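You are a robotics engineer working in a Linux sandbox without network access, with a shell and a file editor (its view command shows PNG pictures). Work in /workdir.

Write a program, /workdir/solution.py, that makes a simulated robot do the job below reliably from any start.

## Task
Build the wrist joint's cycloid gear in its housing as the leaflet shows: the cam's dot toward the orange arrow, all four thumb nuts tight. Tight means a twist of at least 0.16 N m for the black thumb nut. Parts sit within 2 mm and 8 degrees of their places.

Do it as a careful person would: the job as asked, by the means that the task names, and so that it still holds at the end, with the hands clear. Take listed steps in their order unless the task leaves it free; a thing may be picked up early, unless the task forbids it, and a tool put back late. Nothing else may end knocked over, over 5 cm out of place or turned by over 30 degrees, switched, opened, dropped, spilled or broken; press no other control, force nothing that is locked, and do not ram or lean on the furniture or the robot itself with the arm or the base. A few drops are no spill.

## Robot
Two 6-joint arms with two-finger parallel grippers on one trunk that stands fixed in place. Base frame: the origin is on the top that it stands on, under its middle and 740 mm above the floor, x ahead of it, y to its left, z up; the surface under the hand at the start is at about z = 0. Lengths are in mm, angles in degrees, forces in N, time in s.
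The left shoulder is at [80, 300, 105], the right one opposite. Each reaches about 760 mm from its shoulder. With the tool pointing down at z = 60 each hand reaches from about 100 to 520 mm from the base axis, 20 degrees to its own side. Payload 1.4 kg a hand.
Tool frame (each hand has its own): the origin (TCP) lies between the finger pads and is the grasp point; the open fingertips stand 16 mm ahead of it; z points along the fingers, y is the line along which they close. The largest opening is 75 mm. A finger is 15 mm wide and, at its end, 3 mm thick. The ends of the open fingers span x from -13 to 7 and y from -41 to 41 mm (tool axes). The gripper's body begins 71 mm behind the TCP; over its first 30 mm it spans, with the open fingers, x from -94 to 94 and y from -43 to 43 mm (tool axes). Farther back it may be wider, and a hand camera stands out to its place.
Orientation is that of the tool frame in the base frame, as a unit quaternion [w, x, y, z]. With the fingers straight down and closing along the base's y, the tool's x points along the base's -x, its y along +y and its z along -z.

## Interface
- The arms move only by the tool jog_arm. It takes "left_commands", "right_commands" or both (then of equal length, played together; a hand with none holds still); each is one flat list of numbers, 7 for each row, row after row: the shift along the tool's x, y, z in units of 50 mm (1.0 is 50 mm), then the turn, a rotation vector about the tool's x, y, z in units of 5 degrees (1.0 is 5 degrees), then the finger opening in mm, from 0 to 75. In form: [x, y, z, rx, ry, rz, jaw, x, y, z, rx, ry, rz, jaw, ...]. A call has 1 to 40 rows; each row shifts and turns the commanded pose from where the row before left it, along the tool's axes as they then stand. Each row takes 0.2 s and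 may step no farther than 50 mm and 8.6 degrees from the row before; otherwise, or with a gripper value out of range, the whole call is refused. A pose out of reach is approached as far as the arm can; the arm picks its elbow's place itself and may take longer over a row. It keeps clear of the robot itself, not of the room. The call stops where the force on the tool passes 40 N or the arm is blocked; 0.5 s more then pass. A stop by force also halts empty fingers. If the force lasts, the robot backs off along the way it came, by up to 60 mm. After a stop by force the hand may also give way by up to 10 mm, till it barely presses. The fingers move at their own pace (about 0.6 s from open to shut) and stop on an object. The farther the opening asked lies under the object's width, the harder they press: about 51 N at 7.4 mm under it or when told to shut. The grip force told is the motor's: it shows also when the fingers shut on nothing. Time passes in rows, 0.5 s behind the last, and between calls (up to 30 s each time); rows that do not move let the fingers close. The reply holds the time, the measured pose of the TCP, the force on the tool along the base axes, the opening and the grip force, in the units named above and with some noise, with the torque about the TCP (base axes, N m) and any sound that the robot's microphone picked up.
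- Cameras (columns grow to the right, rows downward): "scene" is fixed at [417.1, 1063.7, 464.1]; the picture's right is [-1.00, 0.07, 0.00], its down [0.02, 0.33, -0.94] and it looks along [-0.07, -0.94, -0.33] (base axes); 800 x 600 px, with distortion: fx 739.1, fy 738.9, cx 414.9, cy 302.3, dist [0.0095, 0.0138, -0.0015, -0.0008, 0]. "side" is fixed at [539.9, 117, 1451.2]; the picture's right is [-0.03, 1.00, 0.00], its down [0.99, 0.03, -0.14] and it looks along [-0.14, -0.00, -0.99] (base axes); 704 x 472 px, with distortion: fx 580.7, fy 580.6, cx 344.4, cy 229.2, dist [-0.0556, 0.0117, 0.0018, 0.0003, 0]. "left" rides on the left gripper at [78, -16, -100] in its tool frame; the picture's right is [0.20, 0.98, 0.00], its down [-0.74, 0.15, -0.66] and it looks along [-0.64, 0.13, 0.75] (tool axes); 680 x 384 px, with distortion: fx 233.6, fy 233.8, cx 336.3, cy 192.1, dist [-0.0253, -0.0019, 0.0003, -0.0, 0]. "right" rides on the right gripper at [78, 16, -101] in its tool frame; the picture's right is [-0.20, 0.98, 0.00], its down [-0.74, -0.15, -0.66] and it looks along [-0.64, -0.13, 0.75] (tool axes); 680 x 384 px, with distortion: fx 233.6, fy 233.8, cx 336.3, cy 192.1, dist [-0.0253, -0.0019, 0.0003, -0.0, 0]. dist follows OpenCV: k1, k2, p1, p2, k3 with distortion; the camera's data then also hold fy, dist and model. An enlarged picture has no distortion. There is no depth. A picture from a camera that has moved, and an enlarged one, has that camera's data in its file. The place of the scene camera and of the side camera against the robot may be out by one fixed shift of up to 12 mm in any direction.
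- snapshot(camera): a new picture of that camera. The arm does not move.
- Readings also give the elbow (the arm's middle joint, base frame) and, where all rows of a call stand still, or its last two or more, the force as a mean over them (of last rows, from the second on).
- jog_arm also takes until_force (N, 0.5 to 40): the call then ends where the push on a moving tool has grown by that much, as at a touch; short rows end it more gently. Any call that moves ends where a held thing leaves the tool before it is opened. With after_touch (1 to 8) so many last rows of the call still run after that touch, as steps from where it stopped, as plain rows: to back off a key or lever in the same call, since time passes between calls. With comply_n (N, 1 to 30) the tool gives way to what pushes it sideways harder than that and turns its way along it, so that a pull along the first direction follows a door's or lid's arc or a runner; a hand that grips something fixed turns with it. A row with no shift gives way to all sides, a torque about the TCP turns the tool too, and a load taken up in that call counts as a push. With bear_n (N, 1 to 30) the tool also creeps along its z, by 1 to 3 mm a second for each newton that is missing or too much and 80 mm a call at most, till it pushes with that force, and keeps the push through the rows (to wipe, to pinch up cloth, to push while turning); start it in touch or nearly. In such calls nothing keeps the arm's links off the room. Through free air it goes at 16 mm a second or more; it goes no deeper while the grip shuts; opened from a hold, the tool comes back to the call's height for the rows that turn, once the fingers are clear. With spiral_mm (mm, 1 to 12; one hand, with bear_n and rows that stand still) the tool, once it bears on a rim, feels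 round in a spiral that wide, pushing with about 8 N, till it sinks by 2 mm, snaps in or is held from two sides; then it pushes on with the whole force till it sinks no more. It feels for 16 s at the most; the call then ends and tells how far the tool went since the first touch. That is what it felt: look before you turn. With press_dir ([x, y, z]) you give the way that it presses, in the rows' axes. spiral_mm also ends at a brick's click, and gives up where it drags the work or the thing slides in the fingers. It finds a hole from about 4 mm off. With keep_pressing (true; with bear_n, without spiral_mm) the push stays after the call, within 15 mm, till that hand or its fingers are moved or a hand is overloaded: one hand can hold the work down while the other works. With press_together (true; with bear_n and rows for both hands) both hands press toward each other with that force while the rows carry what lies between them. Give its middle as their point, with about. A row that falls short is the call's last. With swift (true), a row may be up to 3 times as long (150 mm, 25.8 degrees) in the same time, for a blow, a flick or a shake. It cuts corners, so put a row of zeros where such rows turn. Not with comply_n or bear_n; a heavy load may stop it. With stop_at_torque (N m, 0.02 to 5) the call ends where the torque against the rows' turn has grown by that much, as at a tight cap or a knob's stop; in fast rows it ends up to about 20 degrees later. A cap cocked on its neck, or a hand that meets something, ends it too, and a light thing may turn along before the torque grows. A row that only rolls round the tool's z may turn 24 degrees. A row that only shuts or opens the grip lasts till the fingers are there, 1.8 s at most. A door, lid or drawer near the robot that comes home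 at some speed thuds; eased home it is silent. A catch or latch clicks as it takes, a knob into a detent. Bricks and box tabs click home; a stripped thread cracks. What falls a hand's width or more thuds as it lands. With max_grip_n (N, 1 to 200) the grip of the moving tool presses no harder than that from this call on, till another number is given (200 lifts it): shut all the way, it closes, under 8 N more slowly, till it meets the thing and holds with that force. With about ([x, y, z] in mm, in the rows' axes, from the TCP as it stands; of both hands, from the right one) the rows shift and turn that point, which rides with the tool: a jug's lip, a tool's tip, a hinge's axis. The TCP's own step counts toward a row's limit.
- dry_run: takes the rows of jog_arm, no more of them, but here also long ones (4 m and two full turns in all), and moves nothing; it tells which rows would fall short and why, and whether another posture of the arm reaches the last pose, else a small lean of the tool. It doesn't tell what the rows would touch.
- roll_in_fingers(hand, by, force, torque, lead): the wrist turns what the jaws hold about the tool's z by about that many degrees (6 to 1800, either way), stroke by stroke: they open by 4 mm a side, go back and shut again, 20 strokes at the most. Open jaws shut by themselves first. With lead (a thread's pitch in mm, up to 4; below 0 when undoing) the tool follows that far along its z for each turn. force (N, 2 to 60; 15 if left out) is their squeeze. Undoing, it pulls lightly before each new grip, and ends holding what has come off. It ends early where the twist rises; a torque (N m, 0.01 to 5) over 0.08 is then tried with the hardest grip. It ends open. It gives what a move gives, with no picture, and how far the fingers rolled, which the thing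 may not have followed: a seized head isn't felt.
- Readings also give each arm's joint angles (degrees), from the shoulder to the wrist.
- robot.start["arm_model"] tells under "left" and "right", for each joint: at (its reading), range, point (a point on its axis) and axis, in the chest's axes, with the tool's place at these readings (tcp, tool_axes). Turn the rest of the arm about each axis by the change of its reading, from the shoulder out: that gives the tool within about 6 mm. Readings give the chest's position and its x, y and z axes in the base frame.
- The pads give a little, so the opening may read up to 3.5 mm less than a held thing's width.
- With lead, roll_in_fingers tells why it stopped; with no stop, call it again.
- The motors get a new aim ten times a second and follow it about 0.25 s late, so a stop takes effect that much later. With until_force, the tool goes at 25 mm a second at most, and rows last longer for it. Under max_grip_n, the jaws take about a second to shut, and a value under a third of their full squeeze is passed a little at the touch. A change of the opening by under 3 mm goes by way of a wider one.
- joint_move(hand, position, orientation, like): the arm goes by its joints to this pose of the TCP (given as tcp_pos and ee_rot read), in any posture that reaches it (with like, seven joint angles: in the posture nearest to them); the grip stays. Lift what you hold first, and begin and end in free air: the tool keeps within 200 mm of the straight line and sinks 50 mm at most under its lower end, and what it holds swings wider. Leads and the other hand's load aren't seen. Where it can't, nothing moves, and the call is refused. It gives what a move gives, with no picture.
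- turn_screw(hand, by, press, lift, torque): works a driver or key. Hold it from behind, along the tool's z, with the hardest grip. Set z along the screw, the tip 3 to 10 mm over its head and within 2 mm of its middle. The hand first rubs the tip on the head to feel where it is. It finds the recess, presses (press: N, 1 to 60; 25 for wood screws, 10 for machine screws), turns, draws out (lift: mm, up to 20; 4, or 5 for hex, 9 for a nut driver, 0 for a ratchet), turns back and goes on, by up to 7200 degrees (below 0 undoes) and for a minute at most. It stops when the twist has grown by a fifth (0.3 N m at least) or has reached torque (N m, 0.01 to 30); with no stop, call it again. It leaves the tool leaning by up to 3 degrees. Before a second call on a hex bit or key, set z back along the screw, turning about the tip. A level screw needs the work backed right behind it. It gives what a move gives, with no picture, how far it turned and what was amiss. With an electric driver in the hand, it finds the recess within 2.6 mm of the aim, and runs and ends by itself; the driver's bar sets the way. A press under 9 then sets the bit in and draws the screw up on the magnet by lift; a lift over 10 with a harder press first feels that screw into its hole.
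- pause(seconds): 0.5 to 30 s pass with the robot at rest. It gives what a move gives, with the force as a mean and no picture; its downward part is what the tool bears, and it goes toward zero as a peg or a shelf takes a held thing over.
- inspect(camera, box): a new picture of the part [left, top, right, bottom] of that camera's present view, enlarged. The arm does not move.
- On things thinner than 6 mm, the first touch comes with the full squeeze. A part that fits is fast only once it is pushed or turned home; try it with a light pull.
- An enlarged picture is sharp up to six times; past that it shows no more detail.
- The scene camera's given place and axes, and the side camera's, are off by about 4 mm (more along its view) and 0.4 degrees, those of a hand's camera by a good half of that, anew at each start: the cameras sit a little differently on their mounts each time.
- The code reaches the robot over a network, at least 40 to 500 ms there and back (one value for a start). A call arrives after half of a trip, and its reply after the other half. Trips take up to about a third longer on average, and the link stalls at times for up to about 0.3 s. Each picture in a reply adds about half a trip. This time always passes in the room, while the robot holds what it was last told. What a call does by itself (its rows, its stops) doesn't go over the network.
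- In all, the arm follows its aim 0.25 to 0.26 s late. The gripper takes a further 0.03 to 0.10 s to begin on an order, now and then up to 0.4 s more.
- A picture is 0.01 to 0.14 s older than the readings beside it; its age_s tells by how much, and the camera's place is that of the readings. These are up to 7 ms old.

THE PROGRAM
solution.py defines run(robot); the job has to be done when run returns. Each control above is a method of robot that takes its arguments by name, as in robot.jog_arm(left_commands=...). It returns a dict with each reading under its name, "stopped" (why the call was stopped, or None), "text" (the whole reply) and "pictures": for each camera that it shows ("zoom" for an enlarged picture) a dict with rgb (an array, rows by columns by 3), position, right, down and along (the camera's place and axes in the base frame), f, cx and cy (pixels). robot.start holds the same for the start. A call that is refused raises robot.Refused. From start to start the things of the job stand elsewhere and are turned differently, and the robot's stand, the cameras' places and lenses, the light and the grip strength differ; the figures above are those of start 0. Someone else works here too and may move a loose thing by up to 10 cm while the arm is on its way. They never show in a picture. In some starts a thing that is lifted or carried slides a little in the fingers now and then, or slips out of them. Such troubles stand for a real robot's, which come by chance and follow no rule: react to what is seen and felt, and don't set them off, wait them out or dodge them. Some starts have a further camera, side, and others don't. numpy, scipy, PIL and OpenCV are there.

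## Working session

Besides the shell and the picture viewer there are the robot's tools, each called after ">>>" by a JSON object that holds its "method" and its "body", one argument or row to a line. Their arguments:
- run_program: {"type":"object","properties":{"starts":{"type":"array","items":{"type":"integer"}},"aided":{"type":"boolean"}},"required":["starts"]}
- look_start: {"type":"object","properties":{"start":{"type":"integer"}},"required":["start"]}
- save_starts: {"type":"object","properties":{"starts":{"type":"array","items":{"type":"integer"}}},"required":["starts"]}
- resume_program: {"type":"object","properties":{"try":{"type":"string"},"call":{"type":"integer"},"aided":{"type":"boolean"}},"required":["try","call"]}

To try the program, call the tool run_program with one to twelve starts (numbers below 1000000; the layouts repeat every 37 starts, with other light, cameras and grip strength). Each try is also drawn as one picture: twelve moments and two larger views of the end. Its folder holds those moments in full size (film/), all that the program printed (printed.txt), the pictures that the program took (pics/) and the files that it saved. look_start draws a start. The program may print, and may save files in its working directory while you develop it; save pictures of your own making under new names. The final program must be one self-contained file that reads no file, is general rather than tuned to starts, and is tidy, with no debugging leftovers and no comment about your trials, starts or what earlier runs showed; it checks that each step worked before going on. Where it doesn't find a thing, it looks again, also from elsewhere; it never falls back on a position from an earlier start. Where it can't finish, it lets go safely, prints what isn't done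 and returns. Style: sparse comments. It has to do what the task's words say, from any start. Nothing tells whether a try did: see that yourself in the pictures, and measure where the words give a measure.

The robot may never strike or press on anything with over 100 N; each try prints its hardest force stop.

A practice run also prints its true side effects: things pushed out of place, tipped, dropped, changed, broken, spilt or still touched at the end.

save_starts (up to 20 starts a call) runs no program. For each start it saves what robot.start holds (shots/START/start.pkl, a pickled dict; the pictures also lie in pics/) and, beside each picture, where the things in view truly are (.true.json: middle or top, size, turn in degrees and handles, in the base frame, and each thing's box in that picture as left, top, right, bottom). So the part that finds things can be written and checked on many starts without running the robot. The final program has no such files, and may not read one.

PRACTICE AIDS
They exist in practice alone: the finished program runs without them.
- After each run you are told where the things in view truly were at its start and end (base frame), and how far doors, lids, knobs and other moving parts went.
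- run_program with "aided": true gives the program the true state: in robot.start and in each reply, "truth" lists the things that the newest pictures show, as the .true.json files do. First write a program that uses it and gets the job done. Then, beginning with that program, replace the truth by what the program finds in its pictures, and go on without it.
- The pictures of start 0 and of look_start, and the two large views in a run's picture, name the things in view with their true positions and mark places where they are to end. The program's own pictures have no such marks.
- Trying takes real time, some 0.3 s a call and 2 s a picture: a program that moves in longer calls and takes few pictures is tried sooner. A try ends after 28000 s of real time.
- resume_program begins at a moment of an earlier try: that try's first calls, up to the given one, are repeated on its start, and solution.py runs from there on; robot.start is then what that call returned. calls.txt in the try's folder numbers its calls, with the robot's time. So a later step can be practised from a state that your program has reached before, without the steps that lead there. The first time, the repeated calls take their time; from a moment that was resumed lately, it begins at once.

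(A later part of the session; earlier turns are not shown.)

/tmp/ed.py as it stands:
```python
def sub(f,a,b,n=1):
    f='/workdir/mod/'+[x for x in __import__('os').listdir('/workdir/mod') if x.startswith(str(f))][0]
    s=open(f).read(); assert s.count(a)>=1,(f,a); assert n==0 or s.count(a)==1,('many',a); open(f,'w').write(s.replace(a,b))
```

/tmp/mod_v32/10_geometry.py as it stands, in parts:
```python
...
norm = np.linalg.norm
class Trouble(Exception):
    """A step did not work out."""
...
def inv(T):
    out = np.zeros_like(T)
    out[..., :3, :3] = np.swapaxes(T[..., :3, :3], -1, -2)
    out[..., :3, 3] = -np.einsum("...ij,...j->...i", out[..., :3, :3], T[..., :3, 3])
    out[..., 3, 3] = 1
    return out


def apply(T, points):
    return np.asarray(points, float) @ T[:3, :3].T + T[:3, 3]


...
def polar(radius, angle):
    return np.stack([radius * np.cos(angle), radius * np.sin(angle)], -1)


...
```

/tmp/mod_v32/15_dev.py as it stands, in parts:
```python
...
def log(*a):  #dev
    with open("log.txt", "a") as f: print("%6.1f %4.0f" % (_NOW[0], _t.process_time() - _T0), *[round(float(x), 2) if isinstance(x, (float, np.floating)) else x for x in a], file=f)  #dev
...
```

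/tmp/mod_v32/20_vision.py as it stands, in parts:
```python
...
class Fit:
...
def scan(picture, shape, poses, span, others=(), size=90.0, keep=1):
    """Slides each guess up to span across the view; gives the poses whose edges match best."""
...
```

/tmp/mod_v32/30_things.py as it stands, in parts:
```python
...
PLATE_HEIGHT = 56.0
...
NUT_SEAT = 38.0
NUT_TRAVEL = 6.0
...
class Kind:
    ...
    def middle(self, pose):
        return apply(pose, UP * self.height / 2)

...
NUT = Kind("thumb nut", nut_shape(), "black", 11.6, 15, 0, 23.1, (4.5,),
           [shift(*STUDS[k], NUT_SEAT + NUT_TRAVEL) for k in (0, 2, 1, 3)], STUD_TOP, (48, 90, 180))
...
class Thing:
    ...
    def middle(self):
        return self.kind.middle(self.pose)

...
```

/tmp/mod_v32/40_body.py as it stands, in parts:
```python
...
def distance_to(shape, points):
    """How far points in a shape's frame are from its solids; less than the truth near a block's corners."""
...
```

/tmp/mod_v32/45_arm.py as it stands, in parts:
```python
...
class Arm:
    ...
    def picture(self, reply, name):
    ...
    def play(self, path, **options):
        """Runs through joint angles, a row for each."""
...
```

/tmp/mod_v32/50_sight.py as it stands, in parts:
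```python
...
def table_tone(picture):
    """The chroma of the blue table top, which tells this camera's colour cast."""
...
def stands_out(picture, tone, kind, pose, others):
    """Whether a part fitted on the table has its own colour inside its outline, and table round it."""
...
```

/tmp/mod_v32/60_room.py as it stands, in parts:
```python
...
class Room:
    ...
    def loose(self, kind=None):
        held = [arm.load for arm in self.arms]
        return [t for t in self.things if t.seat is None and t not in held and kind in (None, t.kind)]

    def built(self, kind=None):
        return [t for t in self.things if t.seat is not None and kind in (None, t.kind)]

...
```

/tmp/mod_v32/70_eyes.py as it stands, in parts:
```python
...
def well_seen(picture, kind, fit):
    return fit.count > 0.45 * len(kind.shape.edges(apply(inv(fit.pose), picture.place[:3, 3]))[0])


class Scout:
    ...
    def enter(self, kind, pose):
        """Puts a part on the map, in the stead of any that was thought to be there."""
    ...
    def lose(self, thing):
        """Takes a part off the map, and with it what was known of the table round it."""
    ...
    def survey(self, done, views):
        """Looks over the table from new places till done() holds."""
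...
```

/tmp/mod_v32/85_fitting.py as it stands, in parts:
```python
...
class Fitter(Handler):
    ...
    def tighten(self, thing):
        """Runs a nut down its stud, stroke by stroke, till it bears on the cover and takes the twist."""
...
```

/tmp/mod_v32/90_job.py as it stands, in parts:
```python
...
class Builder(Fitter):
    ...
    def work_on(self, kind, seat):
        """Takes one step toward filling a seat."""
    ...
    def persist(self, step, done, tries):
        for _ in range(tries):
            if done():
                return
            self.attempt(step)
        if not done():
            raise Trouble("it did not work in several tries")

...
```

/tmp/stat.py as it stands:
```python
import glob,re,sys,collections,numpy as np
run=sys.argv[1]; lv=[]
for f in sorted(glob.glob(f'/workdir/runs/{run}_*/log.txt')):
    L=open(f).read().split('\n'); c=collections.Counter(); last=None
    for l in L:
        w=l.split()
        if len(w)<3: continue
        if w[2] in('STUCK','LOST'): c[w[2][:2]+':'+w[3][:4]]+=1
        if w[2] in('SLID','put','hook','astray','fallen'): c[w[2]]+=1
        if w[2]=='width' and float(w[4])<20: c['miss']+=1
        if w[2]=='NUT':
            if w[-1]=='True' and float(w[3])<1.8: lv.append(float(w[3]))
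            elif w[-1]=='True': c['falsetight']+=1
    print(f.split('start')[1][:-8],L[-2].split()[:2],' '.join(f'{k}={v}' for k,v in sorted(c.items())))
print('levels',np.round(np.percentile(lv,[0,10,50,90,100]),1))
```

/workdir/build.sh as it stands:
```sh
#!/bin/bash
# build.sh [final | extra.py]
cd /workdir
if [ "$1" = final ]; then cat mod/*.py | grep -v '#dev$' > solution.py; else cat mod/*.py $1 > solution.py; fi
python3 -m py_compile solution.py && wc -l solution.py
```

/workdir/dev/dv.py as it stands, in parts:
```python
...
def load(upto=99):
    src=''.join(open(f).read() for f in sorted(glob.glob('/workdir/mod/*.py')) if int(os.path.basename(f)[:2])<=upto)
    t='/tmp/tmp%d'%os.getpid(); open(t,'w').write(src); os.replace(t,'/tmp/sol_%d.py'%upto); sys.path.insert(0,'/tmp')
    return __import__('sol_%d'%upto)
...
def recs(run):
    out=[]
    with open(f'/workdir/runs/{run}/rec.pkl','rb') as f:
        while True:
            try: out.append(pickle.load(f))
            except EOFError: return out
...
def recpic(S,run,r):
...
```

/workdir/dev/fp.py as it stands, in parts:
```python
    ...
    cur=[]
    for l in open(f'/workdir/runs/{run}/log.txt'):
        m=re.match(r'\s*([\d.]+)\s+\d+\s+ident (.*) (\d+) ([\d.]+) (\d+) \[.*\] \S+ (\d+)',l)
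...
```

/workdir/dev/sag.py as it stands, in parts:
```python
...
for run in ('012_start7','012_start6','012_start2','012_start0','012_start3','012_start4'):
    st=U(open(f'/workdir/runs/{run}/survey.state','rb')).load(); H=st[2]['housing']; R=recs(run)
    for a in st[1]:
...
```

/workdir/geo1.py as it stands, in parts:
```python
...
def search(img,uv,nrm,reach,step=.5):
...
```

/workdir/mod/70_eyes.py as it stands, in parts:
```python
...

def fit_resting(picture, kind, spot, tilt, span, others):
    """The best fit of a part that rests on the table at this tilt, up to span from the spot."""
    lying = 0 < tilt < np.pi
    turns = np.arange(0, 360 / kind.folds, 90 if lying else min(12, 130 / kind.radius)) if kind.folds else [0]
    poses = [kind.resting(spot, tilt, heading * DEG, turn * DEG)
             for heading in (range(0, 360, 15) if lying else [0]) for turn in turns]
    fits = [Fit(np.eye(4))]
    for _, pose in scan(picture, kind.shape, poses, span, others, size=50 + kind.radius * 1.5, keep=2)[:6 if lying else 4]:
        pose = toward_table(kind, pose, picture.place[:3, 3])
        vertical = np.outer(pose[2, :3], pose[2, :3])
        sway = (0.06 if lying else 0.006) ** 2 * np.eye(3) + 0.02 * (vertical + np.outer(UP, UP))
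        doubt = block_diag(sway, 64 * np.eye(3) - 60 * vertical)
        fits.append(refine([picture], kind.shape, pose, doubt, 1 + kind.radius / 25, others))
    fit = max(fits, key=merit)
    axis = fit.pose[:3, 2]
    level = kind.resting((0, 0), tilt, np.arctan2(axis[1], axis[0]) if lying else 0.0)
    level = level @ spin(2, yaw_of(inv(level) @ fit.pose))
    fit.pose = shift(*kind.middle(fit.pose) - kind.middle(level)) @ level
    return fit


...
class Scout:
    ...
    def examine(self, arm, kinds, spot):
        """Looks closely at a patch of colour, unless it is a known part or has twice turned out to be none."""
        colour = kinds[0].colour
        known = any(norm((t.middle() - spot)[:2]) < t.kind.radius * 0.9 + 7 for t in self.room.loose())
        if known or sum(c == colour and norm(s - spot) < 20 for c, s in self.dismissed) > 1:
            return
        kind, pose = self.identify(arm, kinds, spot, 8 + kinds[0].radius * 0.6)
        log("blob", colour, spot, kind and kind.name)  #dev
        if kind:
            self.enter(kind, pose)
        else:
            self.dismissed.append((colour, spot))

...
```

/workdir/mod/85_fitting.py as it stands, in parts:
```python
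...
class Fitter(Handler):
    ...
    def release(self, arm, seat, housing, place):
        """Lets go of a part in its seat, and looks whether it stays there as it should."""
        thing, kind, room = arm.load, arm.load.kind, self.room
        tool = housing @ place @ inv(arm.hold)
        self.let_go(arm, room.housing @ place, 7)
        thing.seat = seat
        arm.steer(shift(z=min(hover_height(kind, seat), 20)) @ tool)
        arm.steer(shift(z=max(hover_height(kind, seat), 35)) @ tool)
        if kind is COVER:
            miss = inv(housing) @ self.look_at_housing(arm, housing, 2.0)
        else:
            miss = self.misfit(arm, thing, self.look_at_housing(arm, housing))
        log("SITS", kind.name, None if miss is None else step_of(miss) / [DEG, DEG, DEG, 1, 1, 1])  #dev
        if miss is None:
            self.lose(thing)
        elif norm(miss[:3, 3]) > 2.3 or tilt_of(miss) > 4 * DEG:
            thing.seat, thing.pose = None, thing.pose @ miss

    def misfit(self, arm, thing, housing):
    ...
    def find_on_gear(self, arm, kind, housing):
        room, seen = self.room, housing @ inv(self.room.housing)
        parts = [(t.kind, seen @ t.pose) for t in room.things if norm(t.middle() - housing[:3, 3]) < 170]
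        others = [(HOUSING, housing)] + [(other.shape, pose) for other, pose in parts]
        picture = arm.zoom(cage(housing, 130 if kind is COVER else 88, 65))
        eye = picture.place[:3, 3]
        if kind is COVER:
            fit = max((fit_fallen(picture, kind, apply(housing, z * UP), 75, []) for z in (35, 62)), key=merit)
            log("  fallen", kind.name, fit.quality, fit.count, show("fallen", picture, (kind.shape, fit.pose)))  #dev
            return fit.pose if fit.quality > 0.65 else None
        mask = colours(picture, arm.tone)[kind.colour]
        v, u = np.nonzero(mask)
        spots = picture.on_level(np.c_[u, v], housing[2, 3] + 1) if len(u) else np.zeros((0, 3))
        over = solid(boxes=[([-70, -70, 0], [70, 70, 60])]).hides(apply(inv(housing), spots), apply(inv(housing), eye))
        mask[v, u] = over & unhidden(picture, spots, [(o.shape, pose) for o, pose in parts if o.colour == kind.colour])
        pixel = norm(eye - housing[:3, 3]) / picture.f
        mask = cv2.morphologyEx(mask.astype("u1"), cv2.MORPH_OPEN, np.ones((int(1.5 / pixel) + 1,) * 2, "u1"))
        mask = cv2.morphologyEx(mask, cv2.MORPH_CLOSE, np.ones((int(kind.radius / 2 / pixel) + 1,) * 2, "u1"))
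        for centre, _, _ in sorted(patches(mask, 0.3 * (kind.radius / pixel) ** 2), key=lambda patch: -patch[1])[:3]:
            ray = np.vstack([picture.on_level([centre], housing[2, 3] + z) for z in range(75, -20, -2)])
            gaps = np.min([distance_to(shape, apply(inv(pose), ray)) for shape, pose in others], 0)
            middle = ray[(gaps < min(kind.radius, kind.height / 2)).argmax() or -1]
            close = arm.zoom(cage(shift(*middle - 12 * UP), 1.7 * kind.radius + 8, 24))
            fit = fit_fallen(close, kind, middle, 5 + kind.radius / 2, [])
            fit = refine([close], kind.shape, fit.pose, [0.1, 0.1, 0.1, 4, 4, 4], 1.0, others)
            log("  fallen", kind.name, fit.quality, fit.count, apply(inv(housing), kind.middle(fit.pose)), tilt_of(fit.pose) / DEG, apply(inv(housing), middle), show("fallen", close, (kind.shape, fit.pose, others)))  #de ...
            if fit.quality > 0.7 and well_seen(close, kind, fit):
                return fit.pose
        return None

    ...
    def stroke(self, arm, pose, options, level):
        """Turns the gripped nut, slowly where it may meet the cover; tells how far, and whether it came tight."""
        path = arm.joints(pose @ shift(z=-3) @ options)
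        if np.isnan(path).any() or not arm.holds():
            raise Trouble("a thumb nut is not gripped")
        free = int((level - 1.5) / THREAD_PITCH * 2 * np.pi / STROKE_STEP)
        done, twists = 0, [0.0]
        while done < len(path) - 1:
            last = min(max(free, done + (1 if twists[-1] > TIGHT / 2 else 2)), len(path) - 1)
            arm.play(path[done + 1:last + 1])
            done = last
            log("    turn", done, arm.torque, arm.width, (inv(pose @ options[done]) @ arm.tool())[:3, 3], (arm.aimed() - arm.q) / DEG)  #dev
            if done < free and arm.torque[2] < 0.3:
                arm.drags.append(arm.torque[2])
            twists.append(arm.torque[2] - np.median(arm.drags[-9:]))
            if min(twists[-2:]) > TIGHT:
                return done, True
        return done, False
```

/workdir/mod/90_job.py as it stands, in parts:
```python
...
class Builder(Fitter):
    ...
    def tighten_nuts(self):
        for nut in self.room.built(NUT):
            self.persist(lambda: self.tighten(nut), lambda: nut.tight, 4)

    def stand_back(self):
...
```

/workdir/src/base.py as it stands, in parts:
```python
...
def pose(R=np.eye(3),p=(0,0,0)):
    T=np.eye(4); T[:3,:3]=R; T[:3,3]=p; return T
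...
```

```bash
cd /workdir; ls /tmp/*.py | head -100; grep -l "crc32" /tmp/*.py dev/*.py; ls runs/033_start392 | grep -v ^ov_; ls runs/033_start392/pics | head -5; ls runs/033_start392/pics | wc -l; cat mod/30_things.py | sed -n 95,182p
```

```text
/tmp/a.py
/tmp/b.py
/tmp/c.py
/tmp/e.py
/tmp/e1.py
/tmp/e2.py
/tmp/e3.py
/tmp/e4.py
/tmp/e5.py
/tmp/ed.py
/tmp/ends.py
/tmp/fl.py
/tmp/h0.py
/tmp/h1.py
/tmp/hg.py
/tmp/l.py
/tmp/mv.py
/tmp/p18.py
/tmp/q.py
/tmp/s5.py
/tmp/sol_20.py
/tmp/sol_30.py
/tmp/sol_45.py
/tmp/sol_50.py
/tmp/sol_60.py
/tmp/sol_70.py
/tmp/sol_75.py
/tmp/sol_90.py
/tmp/sol_99.py
/tmp/stat.py
/tmp/t.py
/tmp/t1.py
/tmp/t10.py
/tmp/t11.py
/tmp/t12.py
/tmp/t13.py
/tmp/t14.py
/tmp/t15.py
/tmp/t16.py
/tmp/t17.py
/tmp/t18.py
/tmp/t2.py
/tmp/t3.py
/tmp/t3b.py
/tmp/t4.py
/tmp/t4b.py
/tmp/t5.py
/tmp/t6.py
/tmp/t7.py
/tmp/t8.py
/tmp/t9.py
/tmp/x.py
/tmp/sol_45.py
/tmp/sol_75.py
/tmp/sol_90.py
/tmp/sol_99.py
dev/dv.py
bearing.state
calls.txt
cam.state
cover.state
disc.state
film
film.png
flange.state
log.txt
nut.state
pics
printed.txt
rec.pkl
roller.state
solution.py
survey.state
000_left.json
000_left.png
000_right.json
000_right.png
000_scene.json
770
    shape = Shape()
    shape.post(18, 0.95, 9)
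    for radius, z, side in ((18, 0.95, 0), (18, 9, -1), (9.77, 9.2, 1)):
        shape.circle(radius, z, side=side)
    for radius, z in ((15.73, 10), (12.07, 10), (15.73, 0), (12.07, 0)):
        shape.circle(radius, z)
    return shape


def cover_shape():
    shape = Shape()
    shape.plate(63.25, 0, 8.1)
    shape.post(24.1, 8.1, 21.9)
    for radius, z in ((24.1, 8.1), (24.1, 21.9), (11.2, 21.9)):
        shape.circle(radius, z)
    for hole in STUDS:
        shape.circle(3.35, 8.1, hole)
    return shape


def nut_shape():
    shape = Shape()
    shape.post(11.35, 5.05, 14.92, outline=False)
    shape.walls.append((0, 0, 11.8, 5.5, 14.4))
    shape.post(6.97, 0.3, 5.05)
    for radius, z in ((6.87, 0), (6.97, 5.05), (11.3, 5.05), (11.36, 14.92), (3.33, 14.92)):
        shape.circle(radius, z)
    return shape


@dataclass(eq=False)
class Kind:
    name: str
    shape: Shape
    colour: str
    radius: float
    height: float
    folds: int        # turns about its axis that leave it alike; 0 if it is round
    width: float      # between the fingers
    tips: tuple       # heights over its foot at which the fingertips may stand, the best first
    seats: list       # in the housing's frame
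    mouth: float      # height of its foot over the plate where it first meets something
    lies: tuple       # tilts in degrees at which it can lie after a fall

    def lowest(self, poses):
        return (poses[..., 2, :3] @ self.shape.samples[:, :3].T).min(-1) + poses[..., 2, 3]

    def middle(self, pose):
        return apply(pose, UP * self.height / 2)

    def waist(self, pose):
        """The point of its axis that comes between the pads."""
        return apply(pose, UP * (self.tips[0] + 5))

    def resting(self, spot, tilt, heading, turn=0.0):
        pose = upright(*spot[:2], 0, heading) @ spin(1, tilt) @ upright(0, 0, -self.height / 2, turn)
        return shift(z=-self.lowest(pose)) @ pose


HOUSING = housing_shape()
CLOSED_HOUSING = housing_shape().add(cover_shape(), COVER_SEAT)
CAM = Kind("cam", cam_shape(), "black", 10.5, 18, 1, 21, (5, 9), [shift(ECCENTRIC)], 28, (90, 180))
ROLLER = Kind("roller", roller_shape(), "gold", 7, 16, 0, 14, (3.5, 7), [shift(*pin) for pin in PINS], 16, (90,))
DISC = Kind("disc", disc_shape(), "orange", 31, 24.5, 7, 41.3, (13, 17.5), [shift(ECCENTRIC)], 18, ())
FLANGE = Kind("flange", flange_shape(), "blue", 28, 40.1, 7, 19, (22,), [shift(z=18.4)], 28, (120,))
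BEARING = Kind("bearing", bearing_shape(), "red", 18, 10, 0, 36, (2,), [shift(z=29.5)], 58.5, (90,))
COVER = Kind("cover", cover_shape(), "white", 89, 21.9, 4, 48.2, (10.7,), [shift(z=COVER_SEAT)], STUD_TOP, ())
NUT = Kind("thumb nut", nut_shape(), "black", 11.6, 15, 0, 23.1, (4.5,),
           [shift(*STUDS[k], NUT_SEAT + NUT_TRAVEL) for k in (0, 2, 1, 3)], STUD_TOP, (48, 90, 180))
KINDS = [CAM, ROLLER, DISC, FLANGE, BEARING, COVER, NUT]


@dataclass(eq=False)
class Thing:
    kind: Kind
    pose: np.ndarray
    seat: int = None
    moves: int = 0
    misses: int = 0
    tight: bool = False

    def middle(self):
        return self.kind.middle(self.pose)

    def on_table(self):
        return self.kind.lowest(self.pose) < 1
```

```bash
cd /workdir; cat dev/dv.py; head -5 runs/033_start392/calls.txt; cat runs/033_start392/pics/$(ls runs/033_start392/pics | grep zoom | grep json | head -1)
```

```text
import glob,json,pickle,sys,os,time
import numpy as np, cv2
def load(upto=99):
    src=''.join(open(f).read() for f in sorted(glob.glob('/workdir/mod/*.py')) if int(os.path.basename(f)[:2])<=upto)
    t='/tmp/tmp%d'%os.getpid(); open(t,'w').write(src); os.replace(t,'/tmp/sol_%d.py'%upto); sys.path.insert(0,'/tmp')
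    return __import__('sol_%d'%upto)
np.set_printoptions(precision=2,suppress=True,linewidth=200)
def pdata(base):
    p=json.load(open(base+'.json')); p['rgb']=cv2.imread(base+'.png')[:,:,::-1].copy(); return p
def draw(S,pic,items,sc=1,gain=1.0,crop=None):
    im=cv2.resize(pic.rgb[:,:,::-1],None,fx=sc,fy=sc,interpolation=cv2.INTER_CUBIC)
    if gain!=1: im=(255*(im/255.)**(1/gain)).astype('u1')
    allu=[]
    for it,col in zip(items,[(0,0,255),(0,255,0),(255,0,255),(0,255,255)]*20):
        _,uv,_=S.outline(pic,*it); allu.append(uv)
        for u in uv: cv2.circle(im,tuple(int(x) for x in ((u+.5)*sc-.5)*16),16,col,-1,cv2.LINE_AA,4)
    if crop and len(allu[0]):
        u=allu[0]*sc; c=(u.min(0)+u.max(0))/2; w=np.ptp(u,axis=0).max()*.62
        M=np.array([[crop/2/w,0,crop/2-c[0]*crop/2/w],[0,crop/2/w,crop/2-c[1]*crop/2/w]]); im=cv2.warpAffine(im,M,(crop,crop),flags=cv2.INTER_CUBIC)
    return im
def sheet(ims,cols,out='/workdir/v/a.png'):
    H=max(i.shape[0] for i in ims);W=max(i.shape[1] for i in ims)
    ims=[cv2.copyMakeBorder(i,0,H-i.shape[0],0,W-i.shape[1],0) for i in ims]
    while len(ims)%cols: ims.append(ims[0]*0)
    cv2.imwrite(out,np.vstack([np.hstack(ims[i:i+cols]) for i in range(0,len(ims),cols)]))
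def label(im,s): cv2.putText(im,s,(3,14),0,.5,(0,255,255),1); return im
def truth(i):
    T=[]
    for f in sorted(glob.glob(f'/workdir/shots/{i%37}/pics/*.true.json')):
        for t in json.load(open(f))['things']:
            if not any(u['name']==t['name'] and u['centre']==t['centre'] for u in T): T.append(t)
    return T
def recs(run):
    out=[]
    with open(f'/workdir/runs/{run}/rec.pkl','rb') as f:
        while True:
            try: out.append(pickle.load(f))
            except EOFError: return out
_IDX={}
def recpic(S,run,r):
    import zlib
    if run not in _IDX:
        c=f'/tmp/idx_{run}.pkl'
        if not os.path.exists(c): pickle.dump({zlib.crc32(cv2.imread(f)[::8,::8,::-1].tobytes()):f[:-4] for f in glob.glob(f'/workdir/runs/{run}/pics/*.png')},open(c,'wb'))
        _IDX[run]=pickle.load(open(c,'rb'))
    p=S.Picture(pdata(_IDX[run][r['key']])); p.place=r['place']
    if r['mount'] is not None: p.hand=(S.hand_shape(r['jaw']),r['mount'])
    return p
1 2.5 s jog_arm
2 5.3 s jog_arm
3 7.3 s jog_arm
4 7.5 s snapshot
5 12.6 s inspect
{"position": [81.3, -275.4, 296.7], "right": [-0.1681, 0.9804, 0.1027], "down": [0.344, -0.0393, 0.9381], "along": [0.9238, 0.193, -0.3307], "f": 739.3, "cx": 184.8, "cy": 410.5, "age_s": 0.046}
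```

```bash
cd /workdir; cat > /tmp/far.py <<'E'
import sys,re,glob,inspect
sys.path.insert(0,'/workdir/dev')
from dv import *
S=load(70)
src=inspect.getsource(S.fit_resting)
def variant(k):
    s=src.replace("64 * np.eye(3) - 60 * vertical","(16 * np.eye(3) - 15 * vertical) * max(2, %f * norm(spot - picture.place[:3, 3])) ** 2"%k)
    d=dict(S.__dict__); exec(s,d); return d['fit_resting']
V=[S.fit_resting,variant(0.015),variant(0.03)]
shapes={k.name:k.shape for k in S.KINDS}|{'housing':S.HOUSING,'closed':S.CLOSED_HOUSING}
out=[]
for run in sys.argv[2:]:
    R={r['n']:r for r in recs(run) if r['what']=='show'}
    st=pickle.load(open(f'runs/{run}/survey.state','rb'))
    last=None
    for l in open(f'runs/{run}/log.txt'):
        m=re.search(r'ident thumb nut 0 ([\d.]+) \d+ \[.*\] \S+ (\d+)',l)
        if m: last=(int(m[2]),float(m[1]))
        m=re.search(r'blob black \[(.*)\] (.*)',l)
        if m and last:
            spot=np.array([float(x) for x in m[1].split()]); r=R[last[0]]
            try: p=recpic(S,run,r)
            except KeyError: continue
            others=[(shapes[n],q) for n,q in r['others']]
            if st[2]['leaflet'] is not None: others.append((S.LEAFLET,st[2]['leaflet']))
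            fits=[f(p,S.NUT,spot,0,15,others) for f in V]
            tone=min((a['tone'] for a in st[1] if a['tone'] is not None),key=lambda t:np.linalg.norm((t-S.table_tone(p))[:2]))
            so=[f.count>0 and S.stands_out(p,tone,S.NUT,f.pose,others) and S.well_seen(p,S.NUT,f) for f in fits]
            out.append((run,last[0],m[2],np.linalg.norm(spot-p.place[:3,3]),spot,[f.quality for f in fits],so,[f.pose[:3,3] for f in fits]))
            last=None
pickle.dump(out,open(sys.argv[1],'wb'))
E
R=$(ls runs | grep '^033'); A=$(echo $R | cut -d' ' -f1-6); B=$(echo $R | cut -d' ' -f7-12); export OMP_NUM_THREADS=1; (python3 /tmp/far.py /tmp/fa.pkl $A & python3 /tmp/far.py /tmp/fb.pkl $B; wait); python3 - <<'E'
import pickle,numpy as np
np.set_printoptions(precision=2,suppress=True,linewidth=200)
o=pickle.load(open('/tmp/fa.pkl','rb'))+pickle.load(open('/tmp/fb.pkl','rb'))
print(len(o))
for r in o:
    if any(r[6]) and max(r[5])>0.5: print(r[0][4:],r[1],r[2][:5],int(r[3]),r[4][:2].round(),np.array(r[5]),[int(x) for x in r[6]],*[p.round() for p in r[7]])
E
```

```text
357
start194 26 cam 255 [ 94. 169.] [0.7  0.68 0.68] [1, 1, 1] [ 92. 166.  -0.] [ 92. 167.  -2.] [ 92. 167.  -2.]
start194 28 thumb 431 [ 291. -149.] [0.77 0.75 0.76] [1, 1, 1] [ 291. -148.    1.] [ 291. -148.    1.] [ 291. -148.    1.]
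start194 38 thumb 427 [ 617. -255.] [0.7  0.89 0.9 ] [1, 1, 1] [ 619. -254.   -2.] [ 628. -251.   -8.] [ 628. -251.   -8.]
start194 43 None 482 [ 686. -252.] [0.71 0.85 0.86] [1, 1, 1] [ 692. -249.   -3.] [ 701. -246.   -9.] [ 702. -246.   -9.]
start194 67 thumb 333 [472. -33.] [0.94 0.95 0.95] [1, 1, 1] [479. -38.  -3.] [479. -38.  -3.] [479. -38.  -3.]
start194 69 thumb 479 [ 683. -247.] [0.78 0.82 0.8 ] [1, 1, 1] [ 699. -245.   -4.] [ 704. -245.   -7.] [ 704. -245.   -7.]
start197 24 thumb 341 [259. -73.] [0.96 0.95 0.95] [1, 1, 1] [260. -71.  -0.] [260. -71.  -0.] [260. -71.  -1.]
start197 33 thumb 338 [ 376. -335.] [0.94 0.93 0.92] [1, 1, 1] [ 377. -335.   -1.] [ 378. -335.   -1.] [ 378. -335.   -1.]
start197 35 thumb 334 [ 367. -204.] [0.85 0.86 0.85] [1, 1, 1] [ 369. -203.   -1.] [ 369. -203.   -2.] [ 369. -203.   -2.]
start197 50 cam 234 [182. -93.] [0.64 0.61 0.61] [1, 1, 1] [183. -91.  -0.] [183. -91.  -0.] [183. -91.  -0.]
start197 86 thumb 530 [ 778. -182.] [0.82 0.82 0.82] [1, 1, 1] [ 780. -181.    0.] [ 780. -181.    1.] [ 780. -181.    1.]
start197 264 thumb 377 [ 763. -187.] [0.82 0.82 0.82] [1, 1, 1] [ 775. -186.    4.] [ 775. -186.    3.] [ 775. -186.    3.]
start203 36 cam 234 [ 289. -176.] [0.73 0.74 0.68] [1, 1, 1] [ 290. -175.   -0.] [ 290. -175.   -0.] [ 291. -175.   -1.]
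start203 38 thumb 312 [ 385. -259.] [0.96 0.97 0.97] [1, 1, 1] [ 389. -259.   -2.] [ 390. -260.   -3.] [ 390. -260.   -3.]
start203 40 thumb 426 [ 481. -365.] [0.91 0.91 0.91] [1, 1, 1] [ 491. -371.   -5.] [ 494. -372.   -6.] [ 494. -372.   -6.]
start203 45 thumb 566 [ 634. -411.] [0.8  0.9  0.89] [1, 1, 1] [ 650. -418.   -6.] [ 655. -421.   -8.] [ 656. -421.   -8.]
start203 58 thumb 540 [ 768. -142.] [0.81 0.84 0.84] [1, 1, 1] [ 777. -137.   -3.] [ 782. -134.   -6.] [ 783. -134.   -6.]
start203 231 thumb 429 [ 754. -148.] [0.78 0.83 0.88] [1, 1, 1] [ 769. -140.   -3.] [ 776. -137.   -6.] [ 777. -137.   -6.]
start206 30 thumb 314 [ 290. -262.] [0.95 0.94 0.95] [1, 1, 1] [ 290. -262.    1.] [ 290. -262.    1.] [ 290. -262.    1.]
start206 32 thumb 452 [ 455. -443.] [0.88 0.85 0.85] [1, 1, 1] [ 457. -443.   -1.] [ 457. -444.   -2.] [ 458. -444.   -2.]
start206 46 cam 579 [258. 199.] [0.49 0.53 0.54] [1, 1, 1] [257. 199.   1.] [255. 192.   5.] [255. 191.   5.]
start206 48 thumb 556 [ 580. -451.] [0.77 0.81 0.8 ] [1, 1, 1] [ 585. -452.   -2.] [ 587. -453.   -3.] [ 588. -453.   -4.]
start206 76 thumb 531 [ 774. -270.] [0.79 0.79 0.79] [1, 1, 1] [ 779. -268.   -1.] [ 781. -268.   -2.] [ 782. -268.   -2.]
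start206 186 thumb 580 [ 439. -424.] [0.78 0.88 0.9 ] [1, 1, 1] [ 446. -431.   -1.] [ 449. -435.   -3.] [ 449. -435.   -3.]
start206 211 None 427 [ 746. -285.] [0.69 0.88 0.85] [1, 1, 1] [ 767. -273.   -3.] [ 777. -267.   -7.] [ 778. -267.   -7.]
start208 25 cam 460 [211.  86.] [0.55 0.55 0.53] [1, 1, 1] [210.  84.  -0.] [211.  87.  -2.] [211.  88.  -3.]
start208 32 thumb 465 [ 532. -424.] [0.86 0.79 0.77] [1, 1, 1] [ 537. -425.   -3.] [ 539. -426.   -4.] [ 540. -426.   -5.]
start208 37 thumb 522 [ 627. -250.] [0.86 0.85 0.92] [1, 1, 1] [ 631. -257.   -1.] [ 635. -256.   -3.] [ 636. -256.   -4.]
start208 46 thumb 463 [ 603. -333.] [0.89 0.9  0.89] [1, 1, 1] [ 606. -333.   -2.] [ 608. -333.   -3.] [ 608. -333.   -3.]
start208 56 thumb 587 [ 741. -164.] [0.81 0.79 0.82] [1, 1, 1] [ 758. -158.   -2.] [ 762. -157.   -5.] [ 762. -157.   -4.]
start208 264 thumb 403 [ 739. -171.] [0.81 0.82 0.84] [1, 1, 1] [ 753. -163.   -1.] [ 758. -160.   -3.] [ 759. -159.   -3.]
start208 319 None 549 [541. -64.] [0.51 0.5  0.49] [1, 1, 1] [550. -54.   0.] [545. -58.   4.] [545. -58.   4.]
start208 344 thumb 448 [536. -51.] [0.57 0.57 0.56] [1, 1, 1] [540. -48.  -0.] [545. -52.  -6.] [547. -53.  -8.]
start212 35 thumb 503 [ 670. -323.] [0.76 0.8  0.8 ] [1, 1, 1] [ 676. -324.   -3.] [ 680. -325.   -5.] [ 680. -325.   -5.]
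start212 42 thumb 501 [ 672. -152.] [0.77 0.82 0.88] [1, 1, 1] [ 680. -155.   -3.] [ 685. -154.   -6.] [ 686. -154.   -6.]
start212 59 cam 326 [145. 114.] [0.59 0.57 0.57] [1, 1, 1] [145. 110.   1.] [145. 111.   0.] [141. 106.   5.]
start212 61 thumb 358 [ 278. -311.] [0.94 0.94 0.94] [1, 1, 1] [ 279. -311.   -0.] [ 279. -311.   -0.] [ 279. -311.   -0.]
start212 73 thumb 483 [ 622. -234.] [0.87 0.87 0.88] [1, 1, 1] [ 631. -229.   -4.] [ 636. -228.   -6.] [ 636. -228.   -6.]
start212 239 None 129 [ 661. -312.] [0.67 0.67 0.67] [1, 1, 1] [ 662. -315.    1.] [ 662. -315.    1.] [ 662. -315.    1.]
start212 241 thumb 372 [ 662. -164.] [0.9  0.8  0.83] [1, 1, 1] [ 674. -160.   -2.] [ 680. -158.   -5.] [ 681. -157.   -5.]
start212 245 thumb 382 [ 657. -166.] [0.9  0.98 0.98] [1, 0, 0] [ 674. -161.   -2.] [ 679. -158.   -5.] [ 680. -158.   -5.]
start212 246 thumb 346 [ 657. -330.] [0.88 0.94 0.93] [1, 1, 0] [ 667. -326.   -0.] [ 678. -326.   -6.] [ 678. -326.   -6.]
start213 25 thumb 377 [ 485. -286.] [0.85 0.9  0.89] [1, 1, 1] [ 487. -285.   -1.] [ 488. -285.   -2.] [ 488. -285.   -2.]
start213 32 thumb 517 [ 659. -325.] [0.78 0.77 0.77] [1, 1, 1] [ 665. -325.   -3.] [ 667. -325.   -4.] [ 668. -325.   -5.]
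start213 82 thumb 509 [490. -23.] [0.81 0.82 0.84] [1, 1, 1] [496. -29.  -3.] [498. -31.  -4.] [498. -31.  -4.]
start213 89 thumb 420 [ 492. -453.] [0.86 0.81 0.82] [1, 1, 1] [ 495. -452.   -2.] [ 496. -453.   -2.] [ 496. -453.   -2.]
start213 196 thumb 358 [467.   3.] [0.73 0.93 0.93] [1, 1, 1] [482. -16.  -0.] [489. -22.  -3.] [489. -22.  -3.]
start217 38 cam 457 [158. 102.] [0.57 0.56 0.57] [1, 1, 1] [158. 108.   0.] [158. 106.   1.] [158. 106.   1.]
start217 40 thumb 410 [ 605. -306.] [0.89 0.93 0.93] [1, 1, 1] [ 610. -306.   -3.] [ 611. -306.   -3.] [ 611. -306.   -3.]
start217 45 thumb 501 [ 705. -353.] [0.85 0.82 0.81] [1, 1, 1] [ 712. -354.   -3.] [ 714. -354.   -4.] [ 714. -354.   -4.]
start217 52 thumb 476 [ 786. -145.] [0.92 0.89 0.88] [1, 1, 1] [ 791. -141.   -3.] [ 792. -140.   -4.] [ 792. -140.   -4.]
start217 57 thumb 418 [480. -25.] [0.94 0.87 0.86] [1, 1, 1] [473. -20.  -2.] [474. -18.  -3.] [474. -18.  -4.]
start217 233 thumb 345 [ 774. -152.] [0.93 0.92 0.92] [1, 1, 1] [ 789. -143.   -0.] [ 792. -142.   -1.] [ 792. -142.   -1.]
start219 37 thumb 389 [157. -24.] [0.91 0.94 0.94] [1, 1, 1] [156. -31.   1.] [156. -30.   3.] [156. -30.   4.]
start219 44 thumb 372 [138.  94.] [0.99 0.95 0.95] [1, 1, 1] [138.  95.   4.] [138.  95.   6.] [138.  95.   6.]
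start219 46 cam 479 [425. 308.] [0.42 0.58 0.62] [1, 1, 1] [422. 311.  -0.] [431. 318. -15.] [434. 321. -18.]
start219 56 thumb 249 [ 174. -172.] [0.98 0.96 0.96] [1, 1, 1] [ 174. -171.    2.] [ 174. -171.    2.] [ 174. -171.    2.]
start219 76 thumb 418 [ 307. -277.] [0.85 0.85 0.94] [1, 1, 1] [ 306. -276.    1.] [ 305. -275.    4.] [ 304. -274.    5.]
start219 279 thumb 364 [190.  92.] [0.95 0.95 0.95] [1, 1, 1] [190.  93.  -1.] [189.  93.  -2.] [189.  93.  -2.]
start318 27 thumb 320 [ 398. -257.] [0.96 0.96 0.96] [1, 1, 1] [ 398. -255.   -2.] [ 399. -254.   -3.] [ 399. -254.   -3.]
start318 29 thumb 455 [ 683. -277.] [0.77 0.91 0.93] [1, 1, 1] [ 686. -275.   -2.] [ 693. -272.   -8.] [ 693. -272.   -8.]
start318 45 cam 228 [159. 195.] [0.77 0.77 0.77] [1, 1, 1] [158. 199.   0.] [157. 199.   0.] [158. 199.  -0.]
start318 58 thumb 431 [ 399. -458.] [0.88 0.88 0.89] [1, 1, 1] [ 404. -461.   -2.] [ 405. -461.   -3.] [ 405. -462.   -3.]
start318 78 thumb 516 [ 769. -131.] [0.8  0.93 0.93] [1, 1, 1] [ 774. -127.   -3.] [ 782. -122.   -9.] [ 782. -122.   -9.]
start318 278 None 247 [ 743. -141.] [0.63 0.68 0.67] [1, 1, 1] [ 750. -139.    6.] [ 748. -138.    6.] [ 748. -138.    6.]
start318 363 thumb 104 [ 775. -156.] [0.87 0.87 0.87] [1, 1, 1] [ 778. -158.   -2.] [ 778. -158.   -2.] [ 778. -158.   -2.]
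start318 365 None 106 [ 762. -147.] [0.58 0.58 0.59] [1, 1, 1] [ 767. -149.    1.] [ 767. -149.    1.] [ 765. -150.    1.]
start355 28 cam 463 [160. 205.] [0.52 0.53 0.55] [1, 1, 1] [159. 202.  -0.] [160. 205.  -2.] [160. 206.  -3.]
start355 30 thumb 466 [ 402. -445.] [0.85 0.9  0.9 ] [1, 1, 1] [ 411. -451.   -5.] [ 414. -454.   -7.] [ 415. -455.   -7.]
start355 35 thumb 395 [ 400. -246.] [0.91 0.91 0.91] [1, 1, 1] [ 407. -244.   -3.] [ 409. -244.   -4.] [ 409. -244.   -4.]
start355 48 None 475 [ 685. -272.] [0.68 0.8  0.81] [1, 1, 1] [ 691. -269.   -3.] [ 699. -267.   -8.] [ 699. -267.   -8.]
start355 73 thumb 477 [ 689. -268.] [0.79 0.89 0.91] [1, 1, 1] [ 691. -267.   -2.] [ 695. -267.   -6.] [ 695. -267.   -6.]
start355 78 None 572 [ 768. -122.] [0.7  0.91 0.9 ] [1, 1, 1] [ 772. -120.   -2.] [ 783. -115.  -10.] [ 784. -115.  -10.]
start355 90 None 278 [ 213. -281.] [0.51 0.73 0.75] [0, 1, 1] [ 228. -273.    2.] [ 221. -277.   10.] [ 220. -277.   10.]
start355 108 thumb 344 [ 393. -254.] [0.9  0.85 1.  ] [1, 1, 1] [ 400. -252.   -1.] [ 401. -251.   -3.] [ 406. -246.   -8.]
start355 358 thumb 588 [ 764. -120.] [0.87 0.81 0.81] [1, 1, 1] [ 782. -116.   -3.] [ 788. -113.   -6.] [ 788. -113.   -6.]
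start392 24 thumb 559 [ 406. -467.] [0.92 0.93 0.93] [1, 1, 1] [ 406. -466.    1.] [ 406. -466.    1.] [ 406. -466.    1.]
start392 31 thumb 444 [ 401. -260.] [0.81 0.81 0.81] [1, 1, 1] [ 405. -256.    0.] [ 405. -256.    0.] [ 405. -256.    0.]
start392 45 cam 375 [163. 189.] [0.6 0.6 0.6] [1, 1, 1] [163. 186.   0.] [163. 186.   0.] [163. 186.   0.]
start392 65 None 461 [ 672. -280.] [0.58 0.89 0.87] [1, 1, 1] [ 676. -278.   -2.] [ 694. -273.  -13.] [ 695. -273.  -14.]
start392 84 None 539 [ 675. -272.] [0.62 0.87 0.87] [1, 1, 1] [ 686. -272.   -3.] [ 702. -272.  -10.] [ 703. -272.  -10.]
start392 124 None 567 [ 748. -151.] [0.48 0.93 0.91] [1, 1, 1] [ 749. -151.    0.] [ 784. -120.  -21.] [ 785. -119.  -22.]
start392 148 cam 541 [170. 216.] [0.54 0.62 0.72] [1, 1, 1] [174. 225.   0.] [181. 240.  -7.] [184. 247. -11.]
start392 153 None 481 [ 766. -131.] [0.68 0.85 0.86] [1, 1, 1] [ 771. -129.   -2.] [ 780. -125.   -9.] [ 781. -125.   -9.]
start392 233 thumb 247 [ 383. -244.] [0.69 0.78 0.8 ] [1, 1, 1] [ 399. -249.   -2.] [ 404. -252.   -6.] [ 406. -253.   -7.]
start392 331 thumb 403 [ 685. -270.] [0.85 0.85 0.84] [1, 1, 1] [ 692. -273.   -3.] [ 693. -273.   -4.] [ 693. -274.   -4.]
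start392 357 None 309 [ 673. -276.] [0.57 0.83 0.82] [1, 1, 1] [ 680. -274.   -3.] [ 691. -271.   -9.] [ 692. -271.   -9.]
start392 369 None 385 [ 674. -271.] [0.64 0.92 0.9 ] [1, 1, 1] [ 679. -272.   -2.] [ 692. -274.  -10.] [ 694. -274.  -11.]
start392 371 thumb 311 [ 392. -452.] [0.98 0.98 0.98] [1, 1, 1] [ 401. -459.   -1.] [ 401. -460.   -1.] [ 401. -461.   -2.]
start392 392 None 380 [ 657. -282.] [0.52 0.61 0.65] [1, 1, 1] [ 661. -280.   -2.] [ 673. -277.   -7.] [ 674. -276.   -7.]
start392 437 None 511 [ 761. -129.] [0.53 0.85 0.86] [1, 1, 1] [ 764. -127.   -2.] [ 781. -120.  -11.] [ 782. -120.  -11.]
```

```bash
cd /workdir; grep -n -B8 -A12 " 90$" runs/033_start355/log.txt | cut -c1-160 | head -50; python3 - <<'E'
import cv2,glob,numpy as np
fs=[glob.glob('/workdir/runs/033_start355/ov_%03d_*'%n)[0] for n in (90,)]
cv2.imwrite('/workdir/v/a.png',cv2.imread(fs[0]))
E
```

```text
117- 164.0   66 blob black [  74.16 -217.52    9.  ] None
118- 164.0   66 survey left [-70.26 -13.39  97.12  71.15   6.5   46.45] ['thumb nut']
119- 174.6   67 survey right [ 47.56  -3.51  98.47  72.04 -29.73  76.9 ] ['thumb nut']
120- 178.8   67   ident roller 0 0.99 91 [278.47 -64.84  -3.33] 0.0 87
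121- 178.8   67 blob gold [274.82 -69.76   8.  ] roller
122- 178.8   68   ident roller 0 0.95 93 [327.05 -51.28  -3.74] 0.0 88
123- 178.8   68 blob gold [322.25 -57.02   8.  ] roller
124- 178.8   68   ident cam 0 0.65 114 [ 223.11 -275.61    1.82] -11.45 89
125: 178.8   68   ident thumb nut 0 0.57 74 [ 228.22 -273.16   -0.65] -0.0 90
126- 178.8   69   ident thumb nut 48 0.68 77 [ 230.21 -264.86    5.35] -126.77 91
127- 178.8   70   ident thumb nut 90 0.64 70 [ 235.05 -261.77   11.18] -129.08 92
128- 178.8   70   ident thumb nut 180 0.53 105 [ 228.32 -272.9    15.09] 0.0 93
129- 178.8   70 blob black [ 212.51 -280.55    9.  ] None
130- 178.8   70   ident cam 0 0.57 120 [ 287.42 -170.99   -1.04] -130.46 94
131- 178.8   71   ident thumb nut 0 0.52 81 [ 284.62 -172.66   -0.31] 0.0 95
132- 178.8   71   ident thumb nut 48 0.53 74 [ 296.36 -170.02    4.74] 75.1 96
133- 178.8   72   ident thumb nut 90 0.56 119 [ 277.65 -180.91   10.44] 42.32 97
134- 178.8   72   ident thumb nut 180 0.58 104 [ 284.49 -173.24   14.23] 0.0 98
135- 178.8   72 blob black [ 278.26 -182.34    9.  ] None
136- 178.8   72   ident cam 0 0.33 121 [321.14 -52.69  -0.38] -84.43 99
137- 178.8   72   ident thumb nut 0 0.43 96 [322.3  -56.71   0.94] 0.0 100
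```

View /workdir/v/a.png

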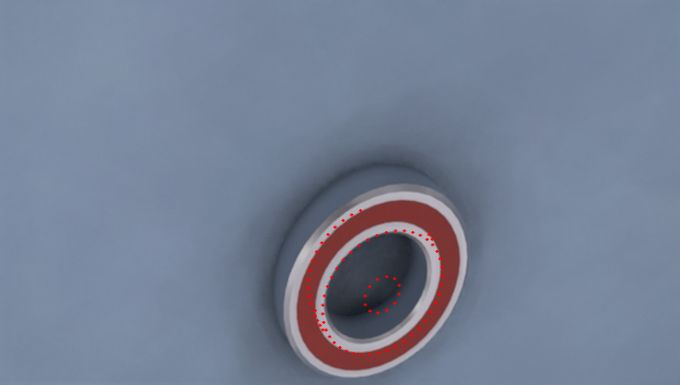

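```bash
cd /workdir; grep -n -A14 "^def distance_to" mod/*.py | cut -d- -f3- ; python3 - <<'E'
import sys; sys.path.insert(0,'/tmp')
from ed import sub
sub(70,'''    fits = [Fit(np.eye(4))]
    for _, pose in scan(picture, kind.shape, poses, span, others, size=50 + kind.radius * 1.5''','''    fits, play = [Fit(np.eye(4))], max(2.0, 0.015 * norm(spot - picture.place[:3, 3]))
    for _, pose in scan(picture, kind.shape, poses, span, others, size=50 + kind.radius * 1.5''')
sub(70,"64 * np.eye(3) - 60 * vertical)","play ** 2 * (16 * np.eye(3) - 15 * vertical))")
sub(70,'''        colour = kinds[0].colour
        known = any(norm((t.middle() - spot)[:2]) < t.kind.radius * 0.9 + 7 for t in self.room.loose())
        if known or sum(c == colour and norm(s - spot) < 20 for c, s in self.dismissed) > 1:
            return
''','''        def known(point):
            return {t.kind.colour for t in self.room.loose() if distance_to(t.kind.shape, apply(inv(t.pose), [point]))[0] < 6}

        # The shadow in a bore can pass for a black part, so parts of any other colour come first.
        colour, there = kinds[0].colour, known(spot)
        if colour in there or there - {"black"} or sum(c == colour and norm(s - spot) < 20 for c, s in self.dismissed) > 1:
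            return
''')
sub(70,'''        if kind:
            self.enter(kind, pose)''','''        if kind and not (colour == "black" and known(kind.middle(pose)) - {"black"}):
            self.enter(kind, pose)''')
sub(85,'''            if fit.quality > 0.7 and well_seen(close, kind, fit):
''','''            anew = all(norm(kind.middle(fit.pose) - kind.middle(pose)) > kind.radius for other, pose in parts if other is kind)
            if anew and fit.quality > 0.7 and well_seen(close, kind, fit):
''')
sub(85,'''            if miss is None:
                raise Trouble("a thumb nut does not show on its stud")
''','''            if miss is None:
                if thing.pose[2, 3] > PLATE_HEIGHT + NUT_SEAT + NUT_TRAVEL - 0.5:
                    self.lose(thing)
                raise Trouble("a thumb nut does not show on its stud")
''')
sub(85,"arm.play(path[done + 1:last + 1])","arm.play(path[done + (done > 0):last + 1])")
sub(90,'''        for nut in self.room.built(NUT):
            self.persist(lambda: self.tighten(nut), lambda: nut.tight, 4)
''','''        def on_stud():
            return [nut for nut in self.room.built(NUT) if nut.seat == seat]

        for seat in [nut.seat for nut in self.room.built(NUT)]:
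            self.persist(lambda: self.tighten(*on_stud()) if on_stud() else self.work_on(NUT, seat),
                         lambda: any(nut.tight for nut in on_stud()), 16)
''')
E
./build.sh; grep -n "NUT_TRAVEL\|NUT_SEAT\b" mod/30*.py | head -3; grep -h " NUT " runs/03[23]*/log.txt | awk '{print $4}' | sort -n | tail -3; for f in runs/03[23]*/log.txt; do grep -A3 " tighten " $f | grep " NUT " | awk '{print $4}'; done | sort -n | awk '{a[NR]=$1} END{print NR,a[1],a[int(NR*.1)],a[int(NR*.2)],a[int(NR/2)],a[NR]}'
```

```text
mod/40_body.py:77:def distance_to(shape, points):
    """How far points in a shape's frame are from its solids; less than the truth near a block's corners."""
    nearest = np.full(len(points), np.inf)
    for x, y, radius, bottom, top in shape.posts:
        out = np.hypot(points[:, 0] - x, points[:, 1] - y) - radius
        over = np.maximum(bottom - points[:, 2], points[:, 2] - top)
        nearest = np.minimum(nearest, np.hypot(out.clip(0), over.clip(0)) + np.maximum(out, over).clip(None, 0))
    for planes in shape.blocks:
        nearest = np.minimum(nearest, (points @ planes[:, :3].T + planes[:, 3]).max(1))
    return nearest


def leaflet_shape():
    """The leaflet on its stand; the origin is the middle of its lower edge."""
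    shape = Shape()
2464 solution.py
11:NUT_SEAT = 38.0
12:NUT_TRAVEL = 6.0
163:           [shift(*STUDS[k], NUT_SEAT + NUT_TRAVEL) for k in (0, 2, 1, 3)], STUD_TOP, (48, 90, 180))
6.94
7.06
7.61
97 0.0 5.01 5.6 5.99 7.06
```

```bash
cd /workdir; python3 - <<'E'
import sys
sys.path.insert(0,'/workdir/dev')
from dv import *
S=load(70)
for k in S.KINDS:
    r=np.arange(0,110,.5)
    for z in (5,9):
        ok=np.array([S.distance_to(k.shape,np.c_[S.polar(r,a),np.full(len(r),z)])<6 for a in np.arange(0,6.28,.1)])
        print(k.name,z,'old',k.radius*.9+7,'all within',r[ok.all(0)].max() if ok.all(0).any() else None,'holes',(~ok.all(0))[:int(2*k.radius*.6)].any(),'any',r[ok.any(0)].max())
E
```

```text
cam 5 old 16.450000000000003 all within 16.0 holes False any 16.5
cam 9 old 16.450000000000003 all within 16.0 holes False any 16.5
roller 5 old 13.3 all within 12.5 holes False any 13.0
roller 9 old 13.3 all within 12.5 holes False any 13.0
disc 5 old 34.900000000000006 all within 32.0 holes False any 37.0
disc 9 old 34.900000000000006 all within 32.0 holes False any 37.0
flange 5 old 32.2 all within 33.5 holes False any 34.0
flange 9 old 32.2 all within 33.5 holes False any 33.5
bearing 5 old 23.2 all within 23.5 holes False any 24.0
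bearing 9 old 23.2 all within 23.5 holes False any 24.0
cover 5 old 87.10000000000001 all within 68.5 holes False any 97.0
cover 9 old 87.10000000000001 all within 68.5 holes False any 97.0
thumb nut 5 old 17.439999999999998 all within 17.0 holes False any 17.0
thumb nut 9 old 17.439999999999998 all within 17.0 holes False any 17.0
```

```bash
cd /workdir; python3 - <<'E'
import sys; sys.path.insert(0,'/tmp')
from ed import sub
sub(90,'''            self.dismissed, self.fallen = [], [kind]
''','''            for lookalike in [t for t in room.loose() if t.kind.colour == kind.colour]:
                self.lose(lookalike)
            self.dismissed, self.fallen = [], [kind]
''')
E
./build.sh; python3 /tmp/stat.py 033
```

```text
2466 solution.py
194 ['1910.2', '209'] LO:roll=2 ST:disc=1 put=5
197 ['2553.5', '246'] LO:roll=1 SLID=1 ST:cove=2 ST:flan=1 ST:roll=1 hook=10 miss=1 put=4
203 ['2488.8', '204'] ST:roll=1 ST:thum=1 hook=6 put=5
206 ['2406.2', '212'] LO:thum=1 ST:thum=1 hook=4 put=4
208 ['2106.4', '215'] LO:thum=2 ST:disc=1 ST:roll=5 hook=2 put=3
212 ['2403.1', '189'] LO:bear=1 ST:disc=1 ST:roll=1 ST:thum=2 hook=2 miss=1 put=1
213 ['2264.9', '223'] LO:roll=1 LO:thum=1 SLID=1 ST:bear=6 ST:disc=1 ST:flan=1 ST:roll=1 hook=4 put=2
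217 ['2262.0', '208'] hook=8 put=3
219 ['2189.7', '215'] LO:cove=2 LO:roll=1 LO:thum=1 ST:cam=1 fallen=2 hook=2 put=1
318 ['2496.9', '267'] LO:disc=1 LO:thum=2 SLID=1 ST:cam=1 ST:cove=1 ST:flan=1 ST:roll=1 ST:thum=2 fallen=1 hook=14 put=2
355 ['2669.7', '304'] LO:roll=6 ST:cove=1 ST:roll=6 ST:thum=1 hook=18 put=2
392 ['1174.9', '250'] LO:cam=1 LO:roll=2 LO:thum=1 ST:roll=1 astray=1 fallen=2 put=4
levels [-1.3 -0.6  0.1  0.4  1.1]
```

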